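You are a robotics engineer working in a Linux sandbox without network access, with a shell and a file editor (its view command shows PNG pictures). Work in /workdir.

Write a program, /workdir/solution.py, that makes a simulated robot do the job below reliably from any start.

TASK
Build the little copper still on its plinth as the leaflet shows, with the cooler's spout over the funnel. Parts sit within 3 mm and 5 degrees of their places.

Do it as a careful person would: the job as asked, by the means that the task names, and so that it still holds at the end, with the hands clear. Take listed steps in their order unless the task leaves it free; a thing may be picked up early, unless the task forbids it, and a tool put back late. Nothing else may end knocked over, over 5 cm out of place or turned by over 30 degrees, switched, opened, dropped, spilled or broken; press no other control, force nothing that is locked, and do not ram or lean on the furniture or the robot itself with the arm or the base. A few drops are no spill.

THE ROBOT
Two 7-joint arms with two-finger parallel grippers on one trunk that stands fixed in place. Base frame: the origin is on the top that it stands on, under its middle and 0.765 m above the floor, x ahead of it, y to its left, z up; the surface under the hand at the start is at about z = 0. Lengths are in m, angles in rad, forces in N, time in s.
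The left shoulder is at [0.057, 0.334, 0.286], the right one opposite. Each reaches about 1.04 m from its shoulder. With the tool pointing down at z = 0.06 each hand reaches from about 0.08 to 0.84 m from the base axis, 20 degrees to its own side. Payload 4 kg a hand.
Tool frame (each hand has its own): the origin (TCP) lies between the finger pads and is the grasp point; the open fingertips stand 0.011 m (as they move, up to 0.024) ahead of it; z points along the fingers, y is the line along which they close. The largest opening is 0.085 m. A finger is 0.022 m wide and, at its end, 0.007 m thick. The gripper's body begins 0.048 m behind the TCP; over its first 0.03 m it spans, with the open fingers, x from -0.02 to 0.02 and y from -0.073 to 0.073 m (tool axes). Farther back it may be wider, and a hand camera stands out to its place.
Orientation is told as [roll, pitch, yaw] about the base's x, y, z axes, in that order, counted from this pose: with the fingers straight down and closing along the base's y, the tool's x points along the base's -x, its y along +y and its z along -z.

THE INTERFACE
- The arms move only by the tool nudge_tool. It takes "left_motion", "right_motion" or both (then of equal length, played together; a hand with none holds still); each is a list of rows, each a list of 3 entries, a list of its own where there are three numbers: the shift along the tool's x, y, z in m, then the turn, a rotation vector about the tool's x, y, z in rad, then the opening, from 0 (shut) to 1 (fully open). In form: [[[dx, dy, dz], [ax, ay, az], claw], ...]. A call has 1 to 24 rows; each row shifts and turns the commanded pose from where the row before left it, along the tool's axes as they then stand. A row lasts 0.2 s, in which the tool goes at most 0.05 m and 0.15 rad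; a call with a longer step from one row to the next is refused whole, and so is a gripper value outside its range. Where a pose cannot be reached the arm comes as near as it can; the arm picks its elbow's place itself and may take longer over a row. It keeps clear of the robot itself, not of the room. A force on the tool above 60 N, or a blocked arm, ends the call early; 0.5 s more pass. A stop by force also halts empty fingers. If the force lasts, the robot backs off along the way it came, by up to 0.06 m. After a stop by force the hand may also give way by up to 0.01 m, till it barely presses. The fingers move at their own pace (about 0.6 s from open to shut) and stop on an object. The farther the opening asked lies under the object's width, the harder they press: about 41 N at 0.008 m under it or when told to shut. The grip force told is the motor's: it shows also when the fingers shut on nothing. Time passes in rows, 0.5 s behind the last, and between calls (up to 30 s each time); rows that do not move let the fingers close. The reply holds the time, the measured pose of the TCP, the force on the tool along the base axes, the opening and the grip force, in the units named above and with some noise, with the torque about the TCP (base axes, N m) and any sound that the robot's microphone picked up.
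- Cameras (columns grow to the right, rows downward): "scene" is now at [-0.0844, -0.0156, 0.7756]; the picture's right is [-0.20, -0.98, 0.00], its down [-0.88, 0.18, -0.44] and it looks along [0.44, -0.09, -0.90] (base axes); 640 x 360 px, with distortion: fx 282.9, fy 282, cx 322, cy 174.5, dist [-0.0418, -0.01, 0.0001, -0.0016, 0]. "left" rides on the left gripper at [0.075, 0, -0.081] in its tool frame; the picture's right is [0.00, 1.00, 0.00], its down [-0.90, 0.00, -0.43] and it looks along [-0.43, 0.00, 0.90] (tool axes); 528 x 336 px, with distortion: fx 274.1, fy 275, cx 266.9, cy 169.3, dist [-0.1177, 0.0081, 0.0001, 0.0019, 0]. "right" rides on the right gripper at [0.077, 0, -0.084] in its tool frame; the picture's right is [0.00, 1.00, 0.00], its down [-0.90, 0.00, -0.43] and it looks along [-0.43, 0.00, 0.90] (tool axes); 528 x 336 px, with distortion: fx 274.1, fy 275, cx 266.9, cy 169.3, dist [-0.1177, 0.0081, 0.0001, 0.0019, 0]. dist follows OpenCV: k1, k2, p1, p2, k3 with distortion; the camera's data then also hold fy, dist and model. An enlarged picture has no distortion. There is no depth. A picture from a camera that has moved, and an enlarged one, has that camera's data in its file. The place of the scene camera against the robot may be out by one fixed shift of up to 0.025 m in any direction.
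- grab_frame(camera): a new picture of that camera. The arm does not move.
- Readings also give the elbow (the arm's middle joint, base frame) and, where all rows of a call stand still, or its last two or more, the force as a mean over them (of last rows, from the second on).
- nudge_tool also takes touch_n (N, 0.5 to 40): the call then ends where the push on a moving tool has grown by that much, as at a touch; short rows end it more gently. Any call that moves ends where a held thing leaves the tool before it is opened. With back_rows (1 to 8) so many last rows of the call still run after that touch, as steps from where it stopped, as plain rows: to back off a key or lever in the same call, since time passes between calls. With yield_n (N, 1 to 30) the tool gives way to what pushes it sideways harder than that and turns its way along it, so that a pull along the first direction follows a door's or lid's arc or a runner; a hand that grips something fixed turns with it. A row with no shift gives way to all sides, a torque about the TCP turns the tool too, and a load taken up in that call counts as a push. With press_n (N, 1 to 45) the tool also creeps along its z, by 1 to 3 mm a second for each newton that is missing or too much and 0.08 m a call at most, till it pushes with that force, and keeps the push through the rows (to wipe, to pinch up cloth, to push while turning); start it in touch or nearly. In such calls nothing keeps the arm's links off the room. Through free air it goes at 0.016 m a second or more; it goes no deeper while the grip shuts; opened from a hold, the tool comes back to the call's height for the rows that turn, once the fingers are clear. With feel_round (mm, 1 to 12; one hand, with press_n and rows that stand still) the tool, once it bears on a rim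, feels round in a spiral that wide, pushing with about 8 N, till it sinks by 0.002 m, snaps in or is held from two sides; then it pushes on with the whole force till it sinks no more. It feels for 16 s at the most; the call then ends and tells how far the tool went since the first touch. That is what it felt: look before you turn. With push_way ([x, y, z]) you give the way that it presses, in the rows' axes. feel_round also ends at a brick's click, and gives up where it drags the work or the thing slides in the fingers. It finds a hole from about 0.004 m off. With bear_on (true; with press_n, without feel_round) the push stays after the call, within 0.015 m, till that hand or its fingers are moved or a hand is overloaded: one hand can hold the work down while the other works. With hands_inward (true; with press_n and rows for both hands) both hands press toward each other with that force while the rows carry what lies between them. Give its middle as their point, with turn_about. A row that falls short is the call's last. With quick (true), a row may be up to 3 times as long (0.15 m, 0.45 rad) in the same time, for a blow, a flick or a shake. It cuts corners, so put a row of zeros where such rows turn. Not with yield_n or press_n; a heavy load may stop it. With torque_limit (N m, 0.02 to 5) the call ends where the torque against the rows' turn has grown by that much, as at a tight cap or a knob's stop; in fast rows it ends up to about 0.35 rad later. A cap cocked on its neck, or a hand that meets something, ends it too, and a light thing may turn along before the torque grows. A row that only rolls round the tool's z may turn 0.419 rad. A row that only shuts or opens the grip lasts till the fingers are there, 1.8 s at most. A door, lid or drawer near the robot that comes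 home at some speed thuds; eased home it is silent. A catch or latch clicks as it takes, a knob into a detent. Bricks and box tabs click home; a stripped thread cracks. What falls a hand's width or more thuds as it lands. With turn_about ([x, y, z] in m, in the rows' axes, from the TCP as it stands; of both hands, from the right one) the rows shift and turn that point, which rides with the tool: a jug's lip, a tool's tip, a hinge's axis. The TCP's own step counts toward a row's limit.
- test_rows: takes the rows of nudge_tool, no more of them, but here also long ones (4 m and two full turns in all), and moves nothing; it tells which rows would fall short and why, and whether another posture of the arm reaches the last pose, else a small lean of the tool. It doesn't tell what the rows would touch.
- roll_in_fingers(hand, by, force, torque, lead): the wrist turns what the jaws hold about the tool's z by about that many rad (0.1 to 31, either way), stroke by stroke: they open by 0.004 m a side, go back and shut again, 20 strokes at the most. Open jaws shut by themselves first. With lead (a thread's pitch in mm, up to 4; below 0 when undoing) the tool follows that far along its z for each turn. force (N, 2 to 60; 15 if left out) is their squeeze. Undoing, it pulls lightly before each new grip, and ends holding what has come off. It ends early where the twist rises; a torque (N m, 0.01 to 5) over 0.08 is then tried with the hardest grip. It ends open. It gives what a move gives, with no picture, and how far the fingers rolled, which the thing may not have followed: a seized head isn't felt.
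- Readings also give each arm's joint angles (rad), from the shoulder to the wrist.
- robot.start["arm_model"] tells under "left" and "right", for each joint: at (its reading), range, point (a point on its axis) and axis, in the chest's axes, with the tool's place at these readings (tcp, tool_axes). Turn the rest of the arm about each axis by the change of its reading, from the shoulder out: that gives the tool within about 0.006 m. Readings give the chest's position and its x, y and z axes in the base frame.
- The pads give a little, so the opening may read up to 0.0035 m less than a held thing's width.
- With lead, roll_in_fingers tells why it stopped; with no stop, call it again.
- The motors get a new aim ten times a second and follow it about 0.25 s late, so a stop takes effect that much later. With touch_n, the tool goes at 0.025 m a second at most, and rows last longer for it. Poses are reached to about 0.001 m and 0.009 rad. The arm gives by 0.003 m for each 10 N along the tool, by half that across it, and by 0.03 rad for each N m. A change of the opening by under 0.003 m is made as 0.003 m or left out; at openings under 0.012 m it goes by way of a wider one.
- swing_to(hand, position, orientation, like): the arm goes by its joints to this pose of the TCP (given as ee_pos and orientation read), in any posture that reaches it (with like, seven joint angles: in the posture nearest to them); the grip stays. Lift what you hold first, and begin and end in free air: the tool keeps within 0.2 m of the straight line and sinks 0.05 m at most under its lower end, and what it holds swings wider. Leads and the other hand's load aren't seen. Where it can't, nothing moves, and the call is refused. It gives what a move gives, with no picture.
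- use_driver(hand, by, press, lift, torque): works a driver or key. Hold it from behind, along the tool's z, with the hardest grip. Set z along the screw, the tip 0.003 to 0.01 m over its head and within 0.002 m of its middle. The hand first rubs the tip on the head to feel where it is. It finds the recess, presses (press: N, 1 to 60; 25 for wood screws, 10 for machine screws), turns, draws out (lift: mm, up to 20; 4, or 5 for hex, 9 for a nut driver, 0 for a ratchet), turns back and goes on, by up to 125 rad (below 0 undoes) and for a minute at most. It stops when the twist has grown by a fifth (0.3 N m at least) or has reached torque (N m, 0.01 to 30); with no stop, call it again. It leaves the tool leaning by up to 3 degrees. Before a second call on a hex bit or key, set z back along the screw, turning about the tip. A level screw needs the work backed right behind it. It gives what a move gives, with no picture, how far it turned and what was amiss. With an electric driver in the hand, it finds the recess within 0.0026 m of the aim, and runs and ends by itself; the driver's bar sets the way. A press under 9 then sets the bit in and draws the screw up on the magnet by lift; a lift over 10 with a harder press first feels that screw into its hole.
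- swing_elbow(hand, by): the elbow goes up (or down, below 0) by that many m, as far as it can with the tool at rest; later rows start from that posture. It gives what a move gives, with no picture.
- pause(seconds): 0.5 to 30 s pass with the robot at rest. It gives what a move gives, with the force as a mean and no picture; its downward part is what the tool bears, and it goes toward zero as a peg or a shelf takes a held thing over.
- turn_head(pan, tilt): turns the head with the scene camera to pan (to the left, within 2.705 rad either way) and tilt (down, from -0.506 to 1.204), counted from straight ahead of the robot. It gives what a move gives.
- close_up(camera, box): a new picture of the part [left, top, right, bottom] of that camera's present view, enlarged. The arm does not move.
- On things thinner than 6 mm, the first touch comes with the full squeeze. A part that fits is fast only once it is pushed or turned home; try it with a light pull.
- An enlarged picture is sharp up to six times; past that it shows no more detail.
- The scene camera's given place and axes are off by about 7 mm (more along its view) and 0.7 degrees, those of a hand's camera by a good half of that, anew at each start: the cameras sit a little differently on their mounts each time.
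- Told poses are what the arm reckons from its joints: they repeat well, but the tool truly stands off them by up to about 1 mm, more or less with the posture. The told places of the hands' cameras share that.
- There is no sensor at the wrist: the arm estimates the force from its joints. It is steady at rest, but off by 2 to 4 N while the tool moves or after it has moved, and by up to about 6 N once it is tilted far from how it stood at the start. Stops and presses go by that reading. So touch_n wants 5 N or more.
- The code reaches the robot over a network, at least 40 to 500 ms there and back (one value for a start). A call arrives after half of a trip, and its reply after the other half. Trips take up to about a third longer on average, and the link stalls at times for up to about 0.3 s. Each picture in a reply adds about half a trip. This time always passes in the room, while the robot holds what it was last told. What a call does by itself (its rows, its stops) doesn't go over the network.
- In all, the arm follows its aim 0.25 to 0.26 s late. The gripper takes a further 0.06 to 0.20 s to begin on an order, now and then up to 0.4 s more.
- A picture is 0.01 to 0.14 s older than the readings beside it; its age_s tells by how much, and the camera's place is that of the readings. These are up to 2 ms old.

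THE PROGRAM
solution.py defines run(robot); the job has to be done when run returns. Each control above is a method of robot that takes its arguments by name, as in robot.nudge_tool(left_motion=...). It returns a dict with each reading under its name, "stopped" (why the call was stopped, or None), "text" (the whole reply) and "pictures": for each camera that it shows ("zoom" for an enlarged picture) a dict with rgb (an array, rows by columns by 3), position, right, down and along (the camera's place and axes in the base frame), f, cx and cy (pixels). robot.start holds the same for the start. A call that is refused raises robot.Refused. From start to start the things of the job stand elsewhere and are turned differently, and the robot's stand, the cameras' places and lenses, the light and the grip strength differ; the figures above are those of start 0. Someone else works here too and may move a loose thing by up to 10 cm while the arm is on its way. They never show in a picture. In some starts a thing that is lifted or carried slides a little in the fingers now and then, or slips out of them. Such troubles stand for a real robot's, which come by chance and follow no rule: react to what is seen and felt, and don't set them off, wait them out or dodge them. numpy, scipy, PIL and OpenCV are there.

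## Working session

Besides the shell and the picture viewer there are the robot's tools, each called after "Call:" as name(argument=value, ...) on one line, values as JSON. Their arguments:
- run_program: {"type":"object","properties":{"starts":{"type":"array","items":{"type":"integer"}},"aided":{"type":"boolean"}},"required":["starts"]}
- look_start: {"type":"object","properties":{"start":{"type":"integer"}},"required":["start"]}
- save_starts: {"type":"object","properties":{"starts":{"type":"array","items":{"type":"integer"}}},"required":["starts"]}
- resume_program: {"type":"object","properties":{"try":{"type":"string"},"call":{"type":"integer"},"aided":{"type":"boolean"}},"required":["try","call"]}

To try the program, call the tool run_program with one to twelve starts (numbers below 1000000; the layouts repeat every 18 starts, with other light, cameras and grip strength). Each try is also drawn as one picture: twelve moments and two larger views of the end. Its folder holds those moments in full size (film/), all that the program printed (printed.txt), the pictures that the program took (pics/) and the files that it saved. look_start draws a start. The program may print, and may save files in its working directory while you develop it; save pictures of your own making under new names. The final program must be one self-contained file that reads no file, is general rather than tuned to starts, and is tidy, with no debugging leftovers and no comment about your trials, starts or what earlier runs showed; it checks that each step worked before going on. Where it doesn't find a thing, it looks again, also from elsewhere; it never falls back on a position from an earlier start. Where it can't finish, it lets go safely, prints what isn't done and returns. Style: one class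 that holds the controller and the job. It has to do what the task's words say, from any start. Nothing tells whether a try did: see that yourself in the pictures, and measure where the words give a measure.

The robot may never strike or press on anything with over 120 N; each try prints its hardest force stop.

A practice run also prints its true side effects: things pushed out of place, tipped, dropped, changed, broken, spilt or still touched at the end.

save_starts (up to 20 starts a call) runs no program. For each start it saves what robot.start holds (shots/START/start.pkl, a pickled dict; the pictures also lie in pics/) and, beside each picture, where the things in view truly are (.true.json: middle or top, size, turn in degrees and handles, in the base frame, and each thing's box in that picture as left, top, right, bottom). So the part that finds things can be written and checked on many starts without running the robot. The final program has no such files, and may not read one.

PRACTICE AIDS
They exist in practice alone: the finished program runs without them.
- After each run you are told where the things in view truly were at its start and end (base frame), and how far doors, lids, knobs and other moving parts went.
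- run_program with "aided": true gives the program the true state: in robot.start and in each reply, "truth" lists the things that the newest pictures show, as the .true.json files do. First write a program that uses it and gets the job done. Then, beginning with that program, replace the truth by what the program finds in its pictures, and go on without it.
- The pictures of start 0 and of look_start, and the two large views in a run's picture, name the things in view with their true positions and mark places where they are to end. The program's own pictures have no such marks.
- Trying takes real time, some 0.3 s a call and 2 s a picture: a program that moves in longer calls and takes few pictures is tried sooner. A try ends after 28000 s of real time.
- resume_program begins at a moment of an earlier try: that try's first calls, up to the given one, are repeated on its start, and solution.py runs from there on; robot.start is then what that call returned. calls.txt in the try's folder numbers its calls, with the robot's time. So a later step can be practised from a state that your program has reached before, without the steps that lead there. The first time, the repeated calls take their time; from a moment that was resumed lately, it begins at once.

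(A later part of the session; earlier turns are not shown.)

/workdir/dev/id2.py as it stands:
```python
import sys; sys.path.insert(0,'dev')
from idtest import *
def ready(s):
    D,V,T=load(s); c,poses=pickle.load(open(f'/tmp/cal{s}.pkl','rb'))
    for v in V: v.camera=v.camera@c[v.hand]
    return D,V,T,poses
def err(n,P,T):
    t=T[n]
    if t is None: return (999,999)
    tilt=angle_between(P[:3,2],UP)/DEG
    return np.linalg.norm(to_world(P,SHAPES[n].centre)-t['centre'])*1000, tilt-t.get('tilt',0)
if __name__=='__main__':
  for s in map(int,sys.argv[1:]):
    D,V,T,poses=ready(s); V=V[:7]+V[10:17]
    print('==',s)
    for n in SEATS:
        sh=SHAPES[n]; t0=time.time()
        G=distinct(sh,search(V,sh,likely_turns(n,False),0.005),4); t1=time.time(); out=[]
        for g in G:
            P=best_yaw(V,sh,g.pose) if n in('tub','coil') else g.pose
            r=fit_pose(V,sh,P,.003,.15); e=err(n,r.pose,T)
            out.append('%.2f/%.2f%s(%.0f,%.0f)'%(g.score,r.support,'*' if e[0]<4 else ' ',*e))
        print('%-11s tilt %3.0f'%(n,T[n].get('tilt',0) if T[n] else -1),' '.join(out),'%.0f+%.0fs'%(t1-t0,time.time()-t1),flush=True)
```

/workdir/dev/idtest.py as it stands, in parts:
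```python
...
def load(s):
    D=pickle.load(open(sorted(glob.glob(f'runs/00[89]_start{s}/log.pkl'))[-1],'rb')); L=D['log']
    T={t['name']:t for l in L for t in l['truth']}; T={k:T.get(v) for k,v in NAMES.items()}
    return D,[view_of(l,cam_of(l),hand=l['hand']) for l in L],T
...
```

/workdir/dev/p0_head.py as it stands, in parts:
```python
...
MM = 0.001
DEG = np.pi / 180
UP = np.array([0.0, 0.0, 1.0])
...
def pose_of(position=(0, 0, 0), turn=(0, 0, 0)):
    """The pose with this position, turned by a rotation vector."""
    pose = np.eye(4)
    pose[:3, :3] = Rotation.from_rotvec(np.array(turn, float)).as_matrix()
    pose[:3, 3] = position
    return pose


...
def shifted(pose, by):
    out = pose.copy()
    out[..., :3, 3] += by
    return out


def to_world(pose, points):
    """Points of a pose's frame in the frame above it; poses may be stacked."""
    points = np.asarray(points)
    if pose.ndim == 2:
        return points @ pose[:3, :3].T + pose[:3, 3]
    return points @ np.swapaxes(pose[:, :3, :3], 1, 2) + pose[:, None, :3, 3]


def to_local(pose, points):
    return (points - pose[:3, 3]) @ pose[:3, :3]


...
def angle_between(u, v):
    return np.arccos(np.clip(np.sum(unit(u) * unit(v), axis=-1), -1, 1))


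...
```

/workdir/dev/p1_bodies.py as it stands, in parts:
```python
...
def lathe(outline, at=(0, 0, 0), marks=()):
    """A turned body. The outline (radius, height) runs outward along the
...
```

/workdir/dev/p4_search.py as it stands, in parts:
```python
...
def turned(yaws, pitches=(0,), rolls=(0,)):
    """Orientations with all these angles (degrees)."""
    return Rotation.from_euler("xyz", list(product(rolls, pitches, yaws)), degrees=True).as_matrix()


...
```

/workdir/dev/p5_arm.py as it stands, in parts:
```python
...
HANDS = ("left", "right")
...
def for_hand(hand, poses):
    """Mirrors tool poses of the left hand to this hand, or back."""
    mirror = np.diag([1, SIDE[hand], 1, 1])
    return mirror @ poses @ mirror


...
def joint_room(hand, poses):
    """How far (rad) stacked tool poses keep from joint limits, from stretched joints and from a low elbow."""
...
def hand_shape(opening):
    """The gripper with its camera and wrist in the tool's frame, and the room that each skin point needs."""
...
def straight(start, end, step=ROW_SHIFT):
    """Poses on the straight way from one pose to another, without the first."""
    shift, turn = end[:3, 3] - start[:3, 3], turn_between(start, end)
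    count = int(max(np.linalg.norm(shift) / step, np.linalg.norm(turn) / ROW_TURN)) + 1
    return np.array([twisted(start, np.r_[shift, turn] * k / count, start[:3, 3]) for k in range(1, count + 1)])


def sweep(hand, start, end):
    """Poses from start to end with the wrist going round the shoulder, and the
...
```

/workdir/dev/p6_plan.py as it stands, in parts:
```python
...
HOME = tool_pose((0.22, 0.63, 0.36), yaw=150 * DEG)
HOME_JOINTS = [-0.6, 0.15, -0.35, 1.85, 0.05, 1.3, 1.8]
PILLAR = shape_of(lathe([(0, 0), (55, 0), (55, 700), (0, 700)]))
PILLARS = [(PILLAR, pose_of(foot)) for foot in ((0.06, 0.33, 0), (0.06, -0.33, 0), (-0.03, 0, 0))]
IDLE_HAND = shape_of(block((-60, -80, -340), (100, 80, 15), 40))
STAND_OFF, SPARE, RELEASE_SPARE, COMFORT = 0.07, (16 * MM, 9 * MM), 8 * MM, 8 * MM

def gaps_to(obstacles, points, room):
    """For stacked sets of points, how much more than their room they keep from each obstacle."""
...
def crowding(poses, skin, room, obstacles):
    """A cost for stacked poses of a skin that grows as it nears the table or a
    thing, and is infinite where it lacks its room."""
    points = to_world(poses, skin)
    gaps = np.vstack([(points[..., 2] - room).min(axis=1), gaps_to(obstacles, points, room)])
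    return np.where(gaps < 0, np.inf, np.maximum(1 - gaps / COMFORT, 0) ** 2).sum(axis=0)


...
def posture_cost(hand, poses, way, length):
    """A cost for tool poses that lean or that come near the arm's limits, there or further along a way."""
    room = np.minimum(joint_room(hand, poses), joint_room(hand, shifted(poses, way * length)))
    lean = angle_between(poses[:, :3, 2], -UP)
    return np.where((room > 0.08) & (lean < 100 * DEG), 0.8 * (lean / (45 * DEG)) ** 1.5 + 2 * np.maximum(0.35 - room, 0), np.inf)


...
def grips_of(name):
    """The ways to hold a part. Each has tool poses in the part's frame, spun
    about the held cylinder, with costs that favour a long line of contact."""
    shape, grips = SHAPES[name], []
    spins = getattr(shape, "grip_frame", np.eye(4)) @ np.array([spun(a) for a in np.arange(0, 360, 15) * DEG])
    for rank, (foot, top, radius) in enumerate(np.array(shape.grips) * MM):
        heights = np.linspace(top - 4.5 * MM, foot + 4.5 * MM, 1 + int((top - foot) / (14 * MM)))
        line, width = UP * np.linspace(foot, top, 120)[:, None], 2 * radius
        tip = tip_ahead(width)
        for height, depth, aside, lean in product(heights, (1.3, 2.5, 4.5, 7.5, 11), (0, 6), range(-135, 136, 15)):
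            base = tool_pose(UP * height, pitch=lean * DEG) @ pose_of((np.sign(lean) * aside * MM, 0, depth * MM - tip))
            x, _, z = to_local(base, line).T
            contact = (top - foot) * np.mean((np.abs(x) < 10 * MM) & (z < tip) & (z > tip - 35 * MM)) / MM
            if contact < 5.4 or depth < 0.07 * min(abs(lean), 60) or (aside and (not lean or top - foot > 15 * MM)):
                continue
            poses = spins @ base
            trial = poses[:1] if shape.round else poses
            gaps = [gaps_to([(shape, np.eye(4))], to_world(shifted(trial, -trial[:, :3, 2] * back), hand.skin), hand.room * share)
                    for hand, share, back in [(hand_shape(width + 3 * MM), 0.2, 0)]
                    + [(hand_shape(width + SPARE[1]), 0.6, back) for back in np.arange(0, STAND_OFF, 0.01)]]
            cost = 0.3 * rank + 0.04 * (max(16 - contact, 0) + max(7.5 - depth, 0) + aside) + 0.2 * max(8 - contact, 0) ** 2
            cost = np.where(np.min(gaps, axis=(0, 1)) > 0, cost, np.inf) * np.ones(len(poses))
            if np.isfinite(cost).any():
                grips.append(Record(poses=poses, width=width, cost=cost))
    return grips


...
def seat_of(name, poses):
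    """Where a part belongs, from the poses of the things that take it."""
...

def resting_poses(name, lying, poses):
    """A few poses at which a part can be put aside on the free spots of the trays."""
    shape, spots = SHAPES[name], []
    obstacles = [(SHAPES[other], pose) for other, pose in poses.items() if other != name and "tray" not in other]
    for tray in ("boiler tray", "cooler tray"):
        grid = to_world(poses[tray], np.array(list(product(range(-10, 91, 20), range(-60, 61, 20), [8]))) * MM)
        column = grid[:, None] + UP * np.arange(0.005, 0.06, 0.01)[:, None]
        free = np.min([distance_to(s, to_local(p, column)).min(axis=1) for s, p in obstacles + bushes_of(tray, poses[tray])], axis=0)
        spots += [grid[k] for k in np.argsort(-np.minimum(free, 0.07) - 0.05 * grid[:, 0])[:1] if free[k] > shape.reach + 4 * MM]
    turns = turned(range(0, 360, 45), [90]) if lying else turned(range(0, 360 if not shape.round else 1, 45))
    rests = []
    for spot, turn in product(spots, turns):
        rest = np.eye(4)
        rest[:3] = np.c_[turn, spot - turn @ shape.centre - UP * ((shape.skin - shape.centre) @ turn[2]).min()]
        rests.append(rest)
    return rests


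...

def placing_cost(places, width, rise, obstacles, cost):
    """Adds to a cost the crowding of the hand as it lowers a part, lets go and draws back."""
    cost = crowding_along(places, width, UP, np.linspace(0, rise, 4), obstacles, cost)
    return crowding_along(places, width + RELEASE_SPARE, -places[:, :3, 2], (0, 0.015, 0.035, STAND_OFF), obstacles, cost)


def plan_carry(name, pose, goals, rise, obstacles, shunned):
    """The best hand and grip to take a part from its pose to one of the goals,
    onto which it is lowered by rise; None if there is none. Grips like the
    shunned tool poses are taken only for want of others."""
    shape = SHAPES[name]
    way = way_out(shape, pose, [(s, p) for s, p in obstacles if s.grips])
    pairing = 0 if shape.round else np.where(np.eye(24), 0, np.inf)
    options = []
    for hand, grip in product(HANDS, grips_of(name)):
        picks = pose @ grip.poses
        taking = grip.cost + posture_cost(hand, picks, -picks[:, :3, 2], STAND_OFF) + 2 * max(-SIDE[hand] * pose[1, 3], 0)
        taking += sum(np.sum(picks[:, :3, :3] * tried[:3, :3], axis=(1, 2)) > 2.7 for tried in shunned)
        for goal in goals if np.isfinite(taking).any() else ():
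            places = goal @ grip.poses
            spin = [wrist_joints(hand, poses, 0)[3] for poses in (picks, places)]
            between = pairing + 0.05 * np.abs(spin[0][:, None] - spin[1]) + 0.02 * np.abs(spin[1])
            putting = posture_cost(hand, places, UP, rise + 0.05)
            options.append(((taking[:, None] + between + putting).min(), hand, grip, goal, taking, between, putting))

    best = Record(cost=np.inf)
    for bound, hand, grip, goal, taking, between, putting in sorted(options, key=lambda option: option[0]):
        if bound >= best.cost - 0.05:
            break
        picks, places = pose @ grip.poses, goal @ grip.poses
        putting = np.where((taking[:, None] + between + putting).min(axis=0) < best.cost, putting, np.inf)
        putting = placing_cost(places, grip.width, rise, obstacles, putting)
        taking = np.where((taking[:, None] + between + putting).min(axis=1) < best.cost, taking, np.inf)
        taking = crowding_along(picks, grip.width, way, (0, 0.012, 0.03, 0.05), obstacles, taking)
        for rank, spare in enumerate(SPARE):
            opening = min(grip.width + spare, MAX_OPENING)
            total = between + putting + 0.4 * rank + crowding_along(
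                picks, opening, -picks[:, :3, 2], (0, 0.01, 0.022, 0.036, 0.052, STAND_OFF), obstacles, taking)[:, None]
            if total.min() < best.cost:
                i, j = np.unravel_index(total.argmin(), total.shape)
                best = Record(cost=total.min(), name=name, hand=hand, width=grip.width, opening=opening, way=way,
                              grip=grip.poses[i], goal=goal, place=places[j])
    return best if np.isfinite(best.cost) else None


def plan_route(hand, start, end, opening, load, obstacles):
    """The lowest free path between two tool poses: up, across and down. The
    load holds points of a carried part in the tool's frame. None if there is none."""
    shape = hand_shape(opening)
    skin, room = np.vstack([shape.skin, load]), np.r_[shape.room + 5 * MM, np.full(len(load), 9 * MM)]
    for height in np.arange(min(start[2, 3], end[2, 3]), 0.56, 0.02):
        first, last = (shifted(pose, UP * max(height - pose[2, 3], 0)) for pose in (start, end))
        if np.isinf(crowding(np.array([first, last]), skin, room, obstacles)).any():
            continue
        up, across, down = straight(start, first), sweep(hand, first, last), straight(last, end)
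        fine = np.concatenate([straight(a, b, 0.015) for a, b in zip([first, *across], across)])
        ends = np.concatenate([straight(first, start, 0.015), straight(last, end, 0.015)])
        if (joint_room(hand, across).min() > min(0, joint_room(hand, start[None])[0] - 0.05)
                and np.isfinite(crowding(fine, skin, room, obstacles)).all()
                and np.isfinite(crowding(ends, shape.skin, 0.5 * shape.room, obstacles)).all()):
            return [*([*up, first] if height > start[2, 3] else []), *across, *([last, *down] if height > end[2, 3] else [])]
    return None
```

View /tmp/a.png

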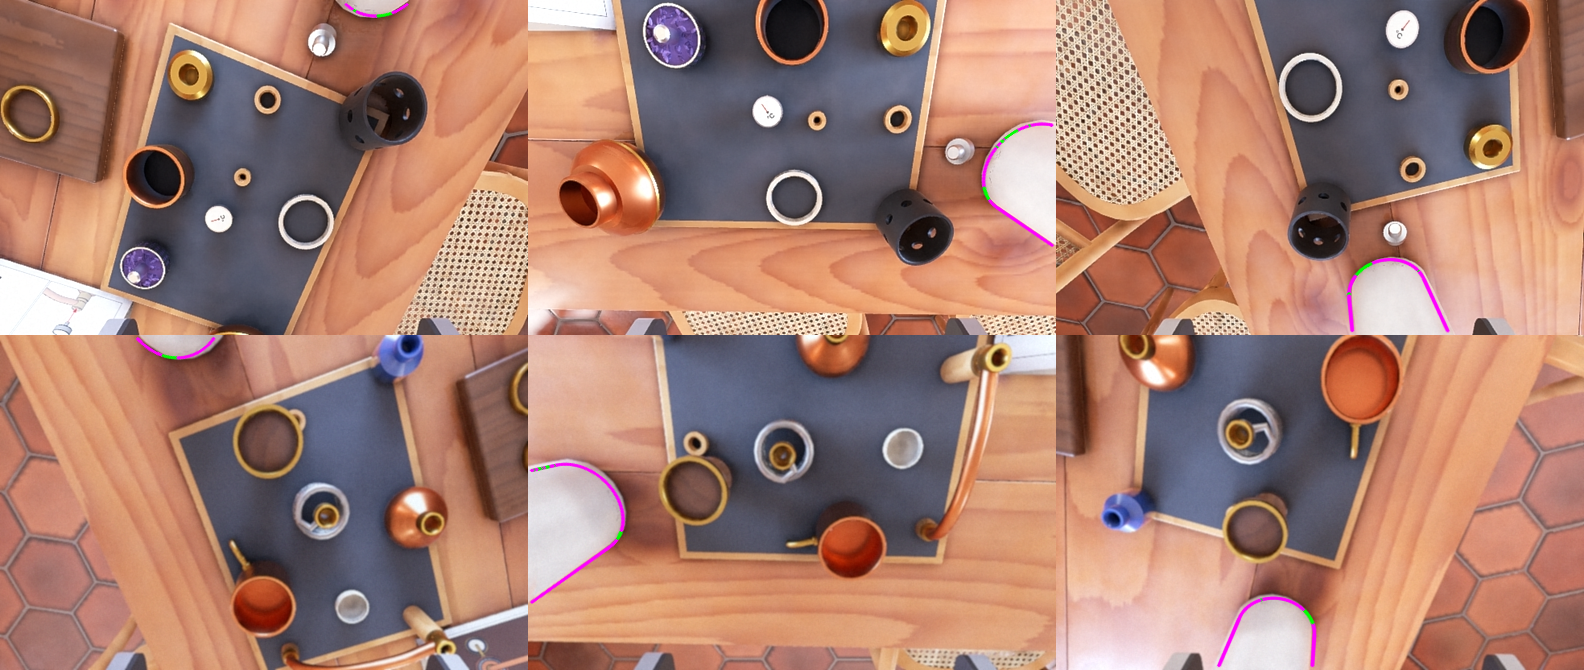

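```bash
cd /workdir && cat > /tmp/edit.py <<'E'
s=open('dev/p6_plan.py').read()
s=s.replace("lathe([(0, 0), (55, 0), (55, 700), (0, 700)])","lathe([(0, 0), (45, 0), (45, 210), (56, 240), (56, 700), (0, 700)])")
s=s.replace("HOME_JOINTS = [-0.6, 0.15, -0.35, 1.85, 0.05, 1.3, 1.8]","HOME_JOINTS = [-1.08, 0.07, 0.0, 1.62, 0.0, 1.45, 1.6]")
s=s.replace("range(-135, 136, 15)","range(-165, 181, 15)").replace("depth < 0.07 * min(abs(lean), 60)","depth < 0.07 * min(abs(lean), 180 - abs(lean), 60)")
s=s.replace("pose_of((np.sign(lean) * aside * MM,","pose_of((np.sign(np.sin(2 * lean * DEG)) * aside * MM,").replace("(aside and (not lean or top","(aside and (lean % 90 == 0 or top")
s=s.replace("        heights = np.linspace(top - 4.5 * MM, foot + 4.5 * MM, 1 + int((top - foot) / (14 * MM)))","        heights = np.linspace(top - 4.5 * MM, foot + 4.5 * MM, 1 + int((top - foot) / (14 * MM)))")
old=s[s.index('def resting_poses'):s.index('def placing_cost')]
new='''def resting_poses(name, tilt, poses):
    """Poses with this tilt at which a part can be put aside, on the freest spot of either
    tray. Its top points outward, where a leaning hand finds room."""
    shape, rests = SHAPES[name], []
    taken = np.vstack([to_world(pose, SHAPES[other].skin) for other, pose in poses.items() if other != name])
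    taken = cKDTree(taken[taken[:, 2] > 0.01, :2])
    for tray, side in (("boiler tray", 1), ("cooler tray", -1)):
        grid = to_world(poses[tray], np.array(list(product(range(-10, 91, 10), range(-70, 71, 10), [8]))) * MM)
        free = np.minimum(taken.query(grid[:, :2])[0], shape.reach + 0.04)
        best = np.argmax(free - 0.05 * np.hypot(grid[:, 0] - 0.36, grid[:, 1] - 0.26 * side))
        yaws = (45, 90, 0) if tilt else [0] if shape.round else range(0, 360, 90)
        for turn in turned(side * np.array(yaws), [tilt]) if free[best] > shape.reach + 4 * MM else ():
            rests.append(np.eye(4))
            rests[-1][:3] = np.c_[turn, grid[best] - turn @ shape.centre - UP * ((shape.skin - shape.centre) @ turn[2]).min()]
    return rests


'''
s=s.replace(old,new)
s=s.replace("def plan_carry(name, pose, goals, rise, obstacles, shunned):","def plan_carry(name, pose, goals, rise, obstacles, shunned=(), limit=20):").replace("onto which it is lowered by rise; None if there is none. Grips","onto which it is lowered by rise; None if all cost over the limit. Grips")
s=s.replace("    best = Record(cost=np.inf)\n","    best = Record(cost=limit)\n").replace("    return best if np.isfinite(best.cost) else None","    return best if best.cost < limit else None")
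old=s[s.index('def plan_route'):]
new='''def plan_step(name, poses, obstacles, shunned):
    """The next carry for a part: onto its seat if a fair grip allows it, otherwise to
    a resting place where it can be gripped anew. None if no grip can take it."""
    pose, seat, rise = poses[name], seat_of(name, poses), SEATS[name][0] * MM
    tilt = angle_between(pose[:3, 2], UP) / DEG

    def aside(rests, limit):
        return plan_carry(name, pose, rests, ASIDE_RISE, obstacles, shunned, limit)

    def detours(limit):
        for rest in resting_poses(name, 0, poses) + (resting_poses(name, 90, poses) if tilt > 35 else []):
            if (plan := aside([rest], limit)) and plan_carry(name, rest, [seat], rise, obstacles, limit=limit):
                return plan

    return (plan_carry(name, pose, [seat], rise, obstacles, shunned, FAIR_COST) or detours(FAIR_COST)
            or plan_carry(name, pose, [seat], rise, obstacles, shunned)
            or aside(resting_poses(name, 90 if tilt > 35 else 0, poses), 20) or aside(resting_poses(name, tilt, poses), 20))


def plan_route(hand, start, end, opening, load, obstacles):
    """The lowest free path between two tool poses: up, across and down, if need be by
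    way of the open middle of the table. The load holds points of a carried part in
    the tool's frame. None if there is none."""
    shape = hand_shape(opening)
    skin, room = np.vstack([shape.skin, load]), np.r_[np.maximum(shape.room, 8 * MM), np.full(len(load), 9 * MM)]
    limit = min(0, joint_room(hand, start[None])[0] - 0.05)

    def free(path, skin, room):
        fine = np.concatenate([straight(a, b, 0.015) for a, b in zip(path, path[1:])])
        return joint_room(hand, fine).min() > limit and np.isfinite(crowding(fine, skin, room, obstacles)).all()

    def cruising(pose):
        return pose[2, 3] + CRUISE - (skin @ pose[2, :3] + pose[2, 3]).min()

    lowest = min(start[2, 3], end[2, 3])
    if np.linalg.norm(end[:2, 3] - start[:2, 3]) > 0.08:
        lowest = max(lowest, cruising(start), cruising(end))
    for height in np.arange(lowest, 0.5, 0.02):
        first, last = (shifted(pose, UP * max(height - pose[2, 3], 0)) for pose in (start, end))
        if np.isinf(crowding(np.array([first, last]), skin, room, obstacles)).any() or not all(
                free(way, shape.skin, 0.5 * shape.room) for way in ([first, start], [last, end])):
            continue
        inward = [shifted(pose, [max(0.35 - pose[0, 3], 0), -0.3 * pose[1, 3], 0]) for pose in (first, last)]
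        for stops in ([first, last], [first, inward[1], last], [first, inward[0], last], [first, *inward, last]):
            across = [pose for a, b in zip(stops, stops[1:]) for pose in sweep(hand, a, b)]
            if free([first, *across], skin, room):
                return [*straight(start, first), *across, *straight(last, end)]
    return None
'''
s=s.replace(old,new)
s=s.replace("STAND_OFF, SPARE, RELEASE_SPARE, COMFORT = 0.07, (16 * MM, 9 * MM), 8 * MM, 8 * MM","""STAND_OFF, ASIDE_RISE = 0.07, 0.01
CRUISE = 0.105  # clears any loose part, wherever it has been put
SPARE, RELEASE_SPARE = (16 * MM, 9 * MM), 8 * MM
COMFORT, FAIR_COST = 8 * MM, 4.5""")
open('dev/p6_plan.py','w').write(s)
E
python /tmp/edit.py
cat > dev/plantest.py <<'E'
import sys; sys.path.insert(0,'dev')
from id2 import *
def desc(T): return '%.0f'%(angle_between(T[:3,2],-UP)/DEG)
for s in map(int,sys.argv[1:]):
    poses=pickle.load(open(f'/tmp/found{s}.pkl','rb')); at={h:for_hand(h,HOME) for h in HANDS}; out=[]; t00=time.time()
    for n in SEATS:
      for leg in range(4):
        obst=PILLARS+[(SHAPES[k],p) for k,p in poses.items() if k!=n]; goal=seat_of(n,poses); t0=time.time()
        p=plan_step(n,poses,obst,[])
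        if p is None: out.append(n+' NONE'); poses[n]=goal; break
        done=np.allclose(p.goal,goal); rise=SEATS[n][0]*MM if done else .01
        t1=time.time(); pick=poses[n]@p.grip; h=p.hand
        for o in HANDS:
            if o!=h: at[o]=for_hand(o,HOME); obst=obst+[(IDLE_HAND,at[o])]
        r1=plan_route(h,at[h],pick@pose_of((0,0,-STAND_OFF)),p.opening,np.zeros((0,3)),obst+[(SHAPES[n],poses[n])])
        load_=to_local(p.grip,SHAPES[n].skin)
        r2=plan_route(h,shifted(pick,p.way*.06),shifted(p.place,UP*(rise+.025)),p.width,load_,obst)
        at[h]=p.place@pose_of((0,0,-STAND_OFF)); poses[n]=p.goal
        if not(done and r1 and r2 and p.cost<3 and leg==0 and time.time()-t0<6): out.append('%s%s %s w%.0f %.1f %s>%s%s%s'%(n[:4],'' if done else '->rest%.0f'%(angle_between(p.goal[:3,2],UP)/DEG),h[0],p.width*1000,p.cost,desc(pick),desc(p.place),'' if r1 else ' NOROUTE1','' if r2 else ' NOROUTE2')+(' (%.0f+%.0fs)'%(t1-t0,time.time()-t1) if time.time()-t0>6 else ''))
        if done: break
    print(s,'%.0fs'%(time.time()-t00),' | '.join(out),flush=True)
E
export OMP_NUM_THREADS=1 OPENBLAS_NUM_THREADS=1
time ( (python dev/plantest.py 2 5 12 3 7) > /tmp/o1.txt 2>&1 &  (python dev/plantest.py 9 14 15 8 11)  > /tmp/o2.txt 2>&1; wait); cat /tmp/o1.txt /tmp/o2.txt
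```

```text
2 41s tub r w58 0.1 0>0 (8+0s) | seal l w56 4.2 15>15 | pipe r w11 0.2 6>6 (7+0s)
5 37s funn->rest90 l w32 2.7 31>15 (21+0s) | funn l w32 2.7 30>60 | seal l w56 4.2 15>15
12 40s wick NONE | seal l w56 4.2 15>15
3 33s flas->rest90 l w36 1.2 0>0 (15+0s) | flas l w36 4.1 33>60 | wick r w24 3.5 0>0 | seal r w56 3.8 0>0
7 16s seal r w56 3.3 0>0
9 41s tub r w58 0.2 0>0 (8+0s) | seal r w56 3.2 2>0 | pipe r w11 0.2 7>6 (7+0s)
14 15s seal l w56 4.2 15>15
15 18s wick r w24 3.7 0>0 | seal l w56 4.2 15>15
8 15s seal l w56 4.3 15>15
11 15s wick r w24 3.3 0>0 | seal l w56 4.3 15>15
real	2m47.971s
user	4m31.149s
sys	0m0.277s
```

```bash
cd /workdir && cat > /tmp/t.py <<'E'
import sys; sys.path.insert(0,'dev')
from id2 import *
def why(s,n,P=None):
    poses=pickle.load(open(f'/tmp/found{s}.pkl','rb'))
    for k in list(SEATS)[:list(SEATS).index(n)]: poses[k]=seat_of(k,poses)
    P=poses[n] if P is None else P(poses)
    print(s,n,P[:3,3],P[:3,2]); names=['pl','pr','neck']+[k for k in poses if k!=n]; obst=PILLARS+[(SHAPES[k],poses[k]) for k in names[3:]]
    for h in HANDS:
        res=[]
        for g in grips_of(n):
            picks=P@g.poses; c=g.cost+posture_cost(h,picks,-picks[:,:3,2],STAND_OFF); ok=np.isfinite(c)
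            if not ok.any(): continue
            G=[]
            for op,b in ((g.width,0),(g.width+.009,0),(g.width+.009,.03),(g.width+.009,.07)):
                H=hand_shape(op); pts=to_world(picks[ok]@pose_of((0,0,-b)),H.skin); G.append(np.vstack([(pts[...,2]-H.room).min(1),gaps_to(obst,pts,H.room)]))
            G=np.min(G,0)
            for k in range(ok.sum()): res.append((G[:,k].min(),(['table']+names)[G[:,k].argmin()],angle_between(picks[ok][k,:3,2],-UP)/DEG,angle_between(g.poses[0][:3,2],-UP)/DEG,c[ok][k]))
        res.sort(key=lambda r:-r[0]); print(h,len(res),sum(r[0]>0 for r in res))
        best={}
        for r in res: best.setdefault(round(r[3]),r)
        print('   ',' | '.join('rel%d gap %.1f %s lean %.0f c%.1f'%(k,r[0]*1000,r[1],r[2],r[4]) for k,r in sorted(best.items())))
why(12,'wick')
why(3,'flask',lambda p:resting_poses('flask',90,p)[0])
why(3,'flask',lambda p:seat_of('flask',p))
why(3,'seal',lambda p:seat_of('seal',p))
E
python /tmp/t.py
```

```text
12 wick [0.1474 0.3108 0.0222] [-0.697   0.0305 -0.7164]
left 892 0
    rel75 gap -47.4 pl lean 65 c2.0 | rel90 gap -42.6 pl lean 58 c1.9 | rel105 gap -21.4 table lean 65 c2.1 | rel120 gap -11.9 pl lean 45 c1.9 | rel135 gap -8.8 table lean 44 c1.9 | rel150 gap -4.7 table lean 35 c1.9 | rel165 gap -4.4 table lean 34 c2.5 | rel180 gap -6.5 table lean 44 c2.4
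right 518 0
    rel75 gap -47.4 pl lean 65 c1.9 | rel90 gap -42.6 pl lean 58 c1.4 | rel105 gap -45.0 neck lean 45 c1.3 | rel120 gap -21.1 table lean 66 c2.5 | rel135 gap -0.5 table lean 18 c0.8 | rel150 gap -0.4 table lean 21 c0.9 | rel165 gap -1.9 stove lean 31 c2.0
3 flask [0.3435 0.2447 0.0256] [0.7071 0.7071 0.    ]
left 791 63
    rel30 gap -16.0 table lean 69 c2.5 | rel45 gap -6.9 boiler tray lean 52 c1.1 | rel60 gap 0.8 boiler tray lean 33 c0.6 | rel75 gap 9.3 boiler tray lean 15 c0.3 | rel90 gap 12.0 boiler tray lean 0 c0.4 | rel105 gap 9.3 boiler tray lean 15 c0.7 | rel120 gap -0.6 basket lean 30 c0.9 | rel135 gap -8.4 basket lean 45 c1.3 | rel150 gap -8.4 basket lean 61 c1.6 | rel165 gap -19.7 boiler tray lean 76 c2.7
right 376 42
    rel90 gap 12.0 boiler tray lean 0 c0.3 | rel105 gap 9.3 boiler tray lean 15 c0.3 | rel120 gap 0.8 boiler tray lean 33 c0.7 | rel135 gap -2.5 basket lean 47 c1.0 | rel150 gap -7.9 boiler tray lean 64 c2.0 | rel165 gap -25.5 neck lean 79 c2.7
3 flask [ 0.2378 -0.1205  0.022 ] [0. 0. 1.]
left 1826 1252
    rel0 gap 64.7 table lean 0 c1.9 | rel15 gap 63.5 table lean 15 c2.3 | rel30 gap 61.4 table lean 30 c1.6 | rel45 gap 59.3 table lean 45 c1.8 | rel60 gap 46.3 head lean 60 c2.6 | rel75 gap 0.7 lamp lean 75 c3.0
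right 1274 896
    rel0 gap 64.7 table lean 0 c2.3 | rel15 gap 63.5 table lean 15 c2.4 | rel30 gap 61.4 table lean 30 c1.6 | rel45 gap 59.3 table lean 45 c1.9 | rel60 gap 20.7 plinth lean 60 c2.6 | rel75 gap 6.0 plinth lean 75 c2.4
3 seal [0.2983 0.0185 0.1255] [0. 0. 1.]
left 1040 80
    rel0 gap 1.8 boiler lean 0 c1.9 | rel15 gap 0.5 boiler lean 15 c2.5 | rel30 gap -1.8 boiler lean 30 c1.6 | rel45 gap -3.7 boiler lean 45 c1.9 | rel60 gap -3.5 boiler lean 60 c2.3 | rel75 gap -3.0 boiler lean 75 c2.4 | rel90 gap -5.3 boiler lean 90 c3.1
right 1067 80
    rel0 gap 1.8 boiler lean 0 c1.6 | rel15 gap 0.5 boiler lean 15 c2.0 | rel30 gap -1.8 boiler lean 30 c1.8 | rel45 gap -3.7 boiler lean 45 c1.9 | rel60 gap -3.5 boiler lean 60 c2.2 | rel75 gap -8.3 tub lean 75 c2.0 | rel90 gap -8.1 tub lean 90 c2.6
```

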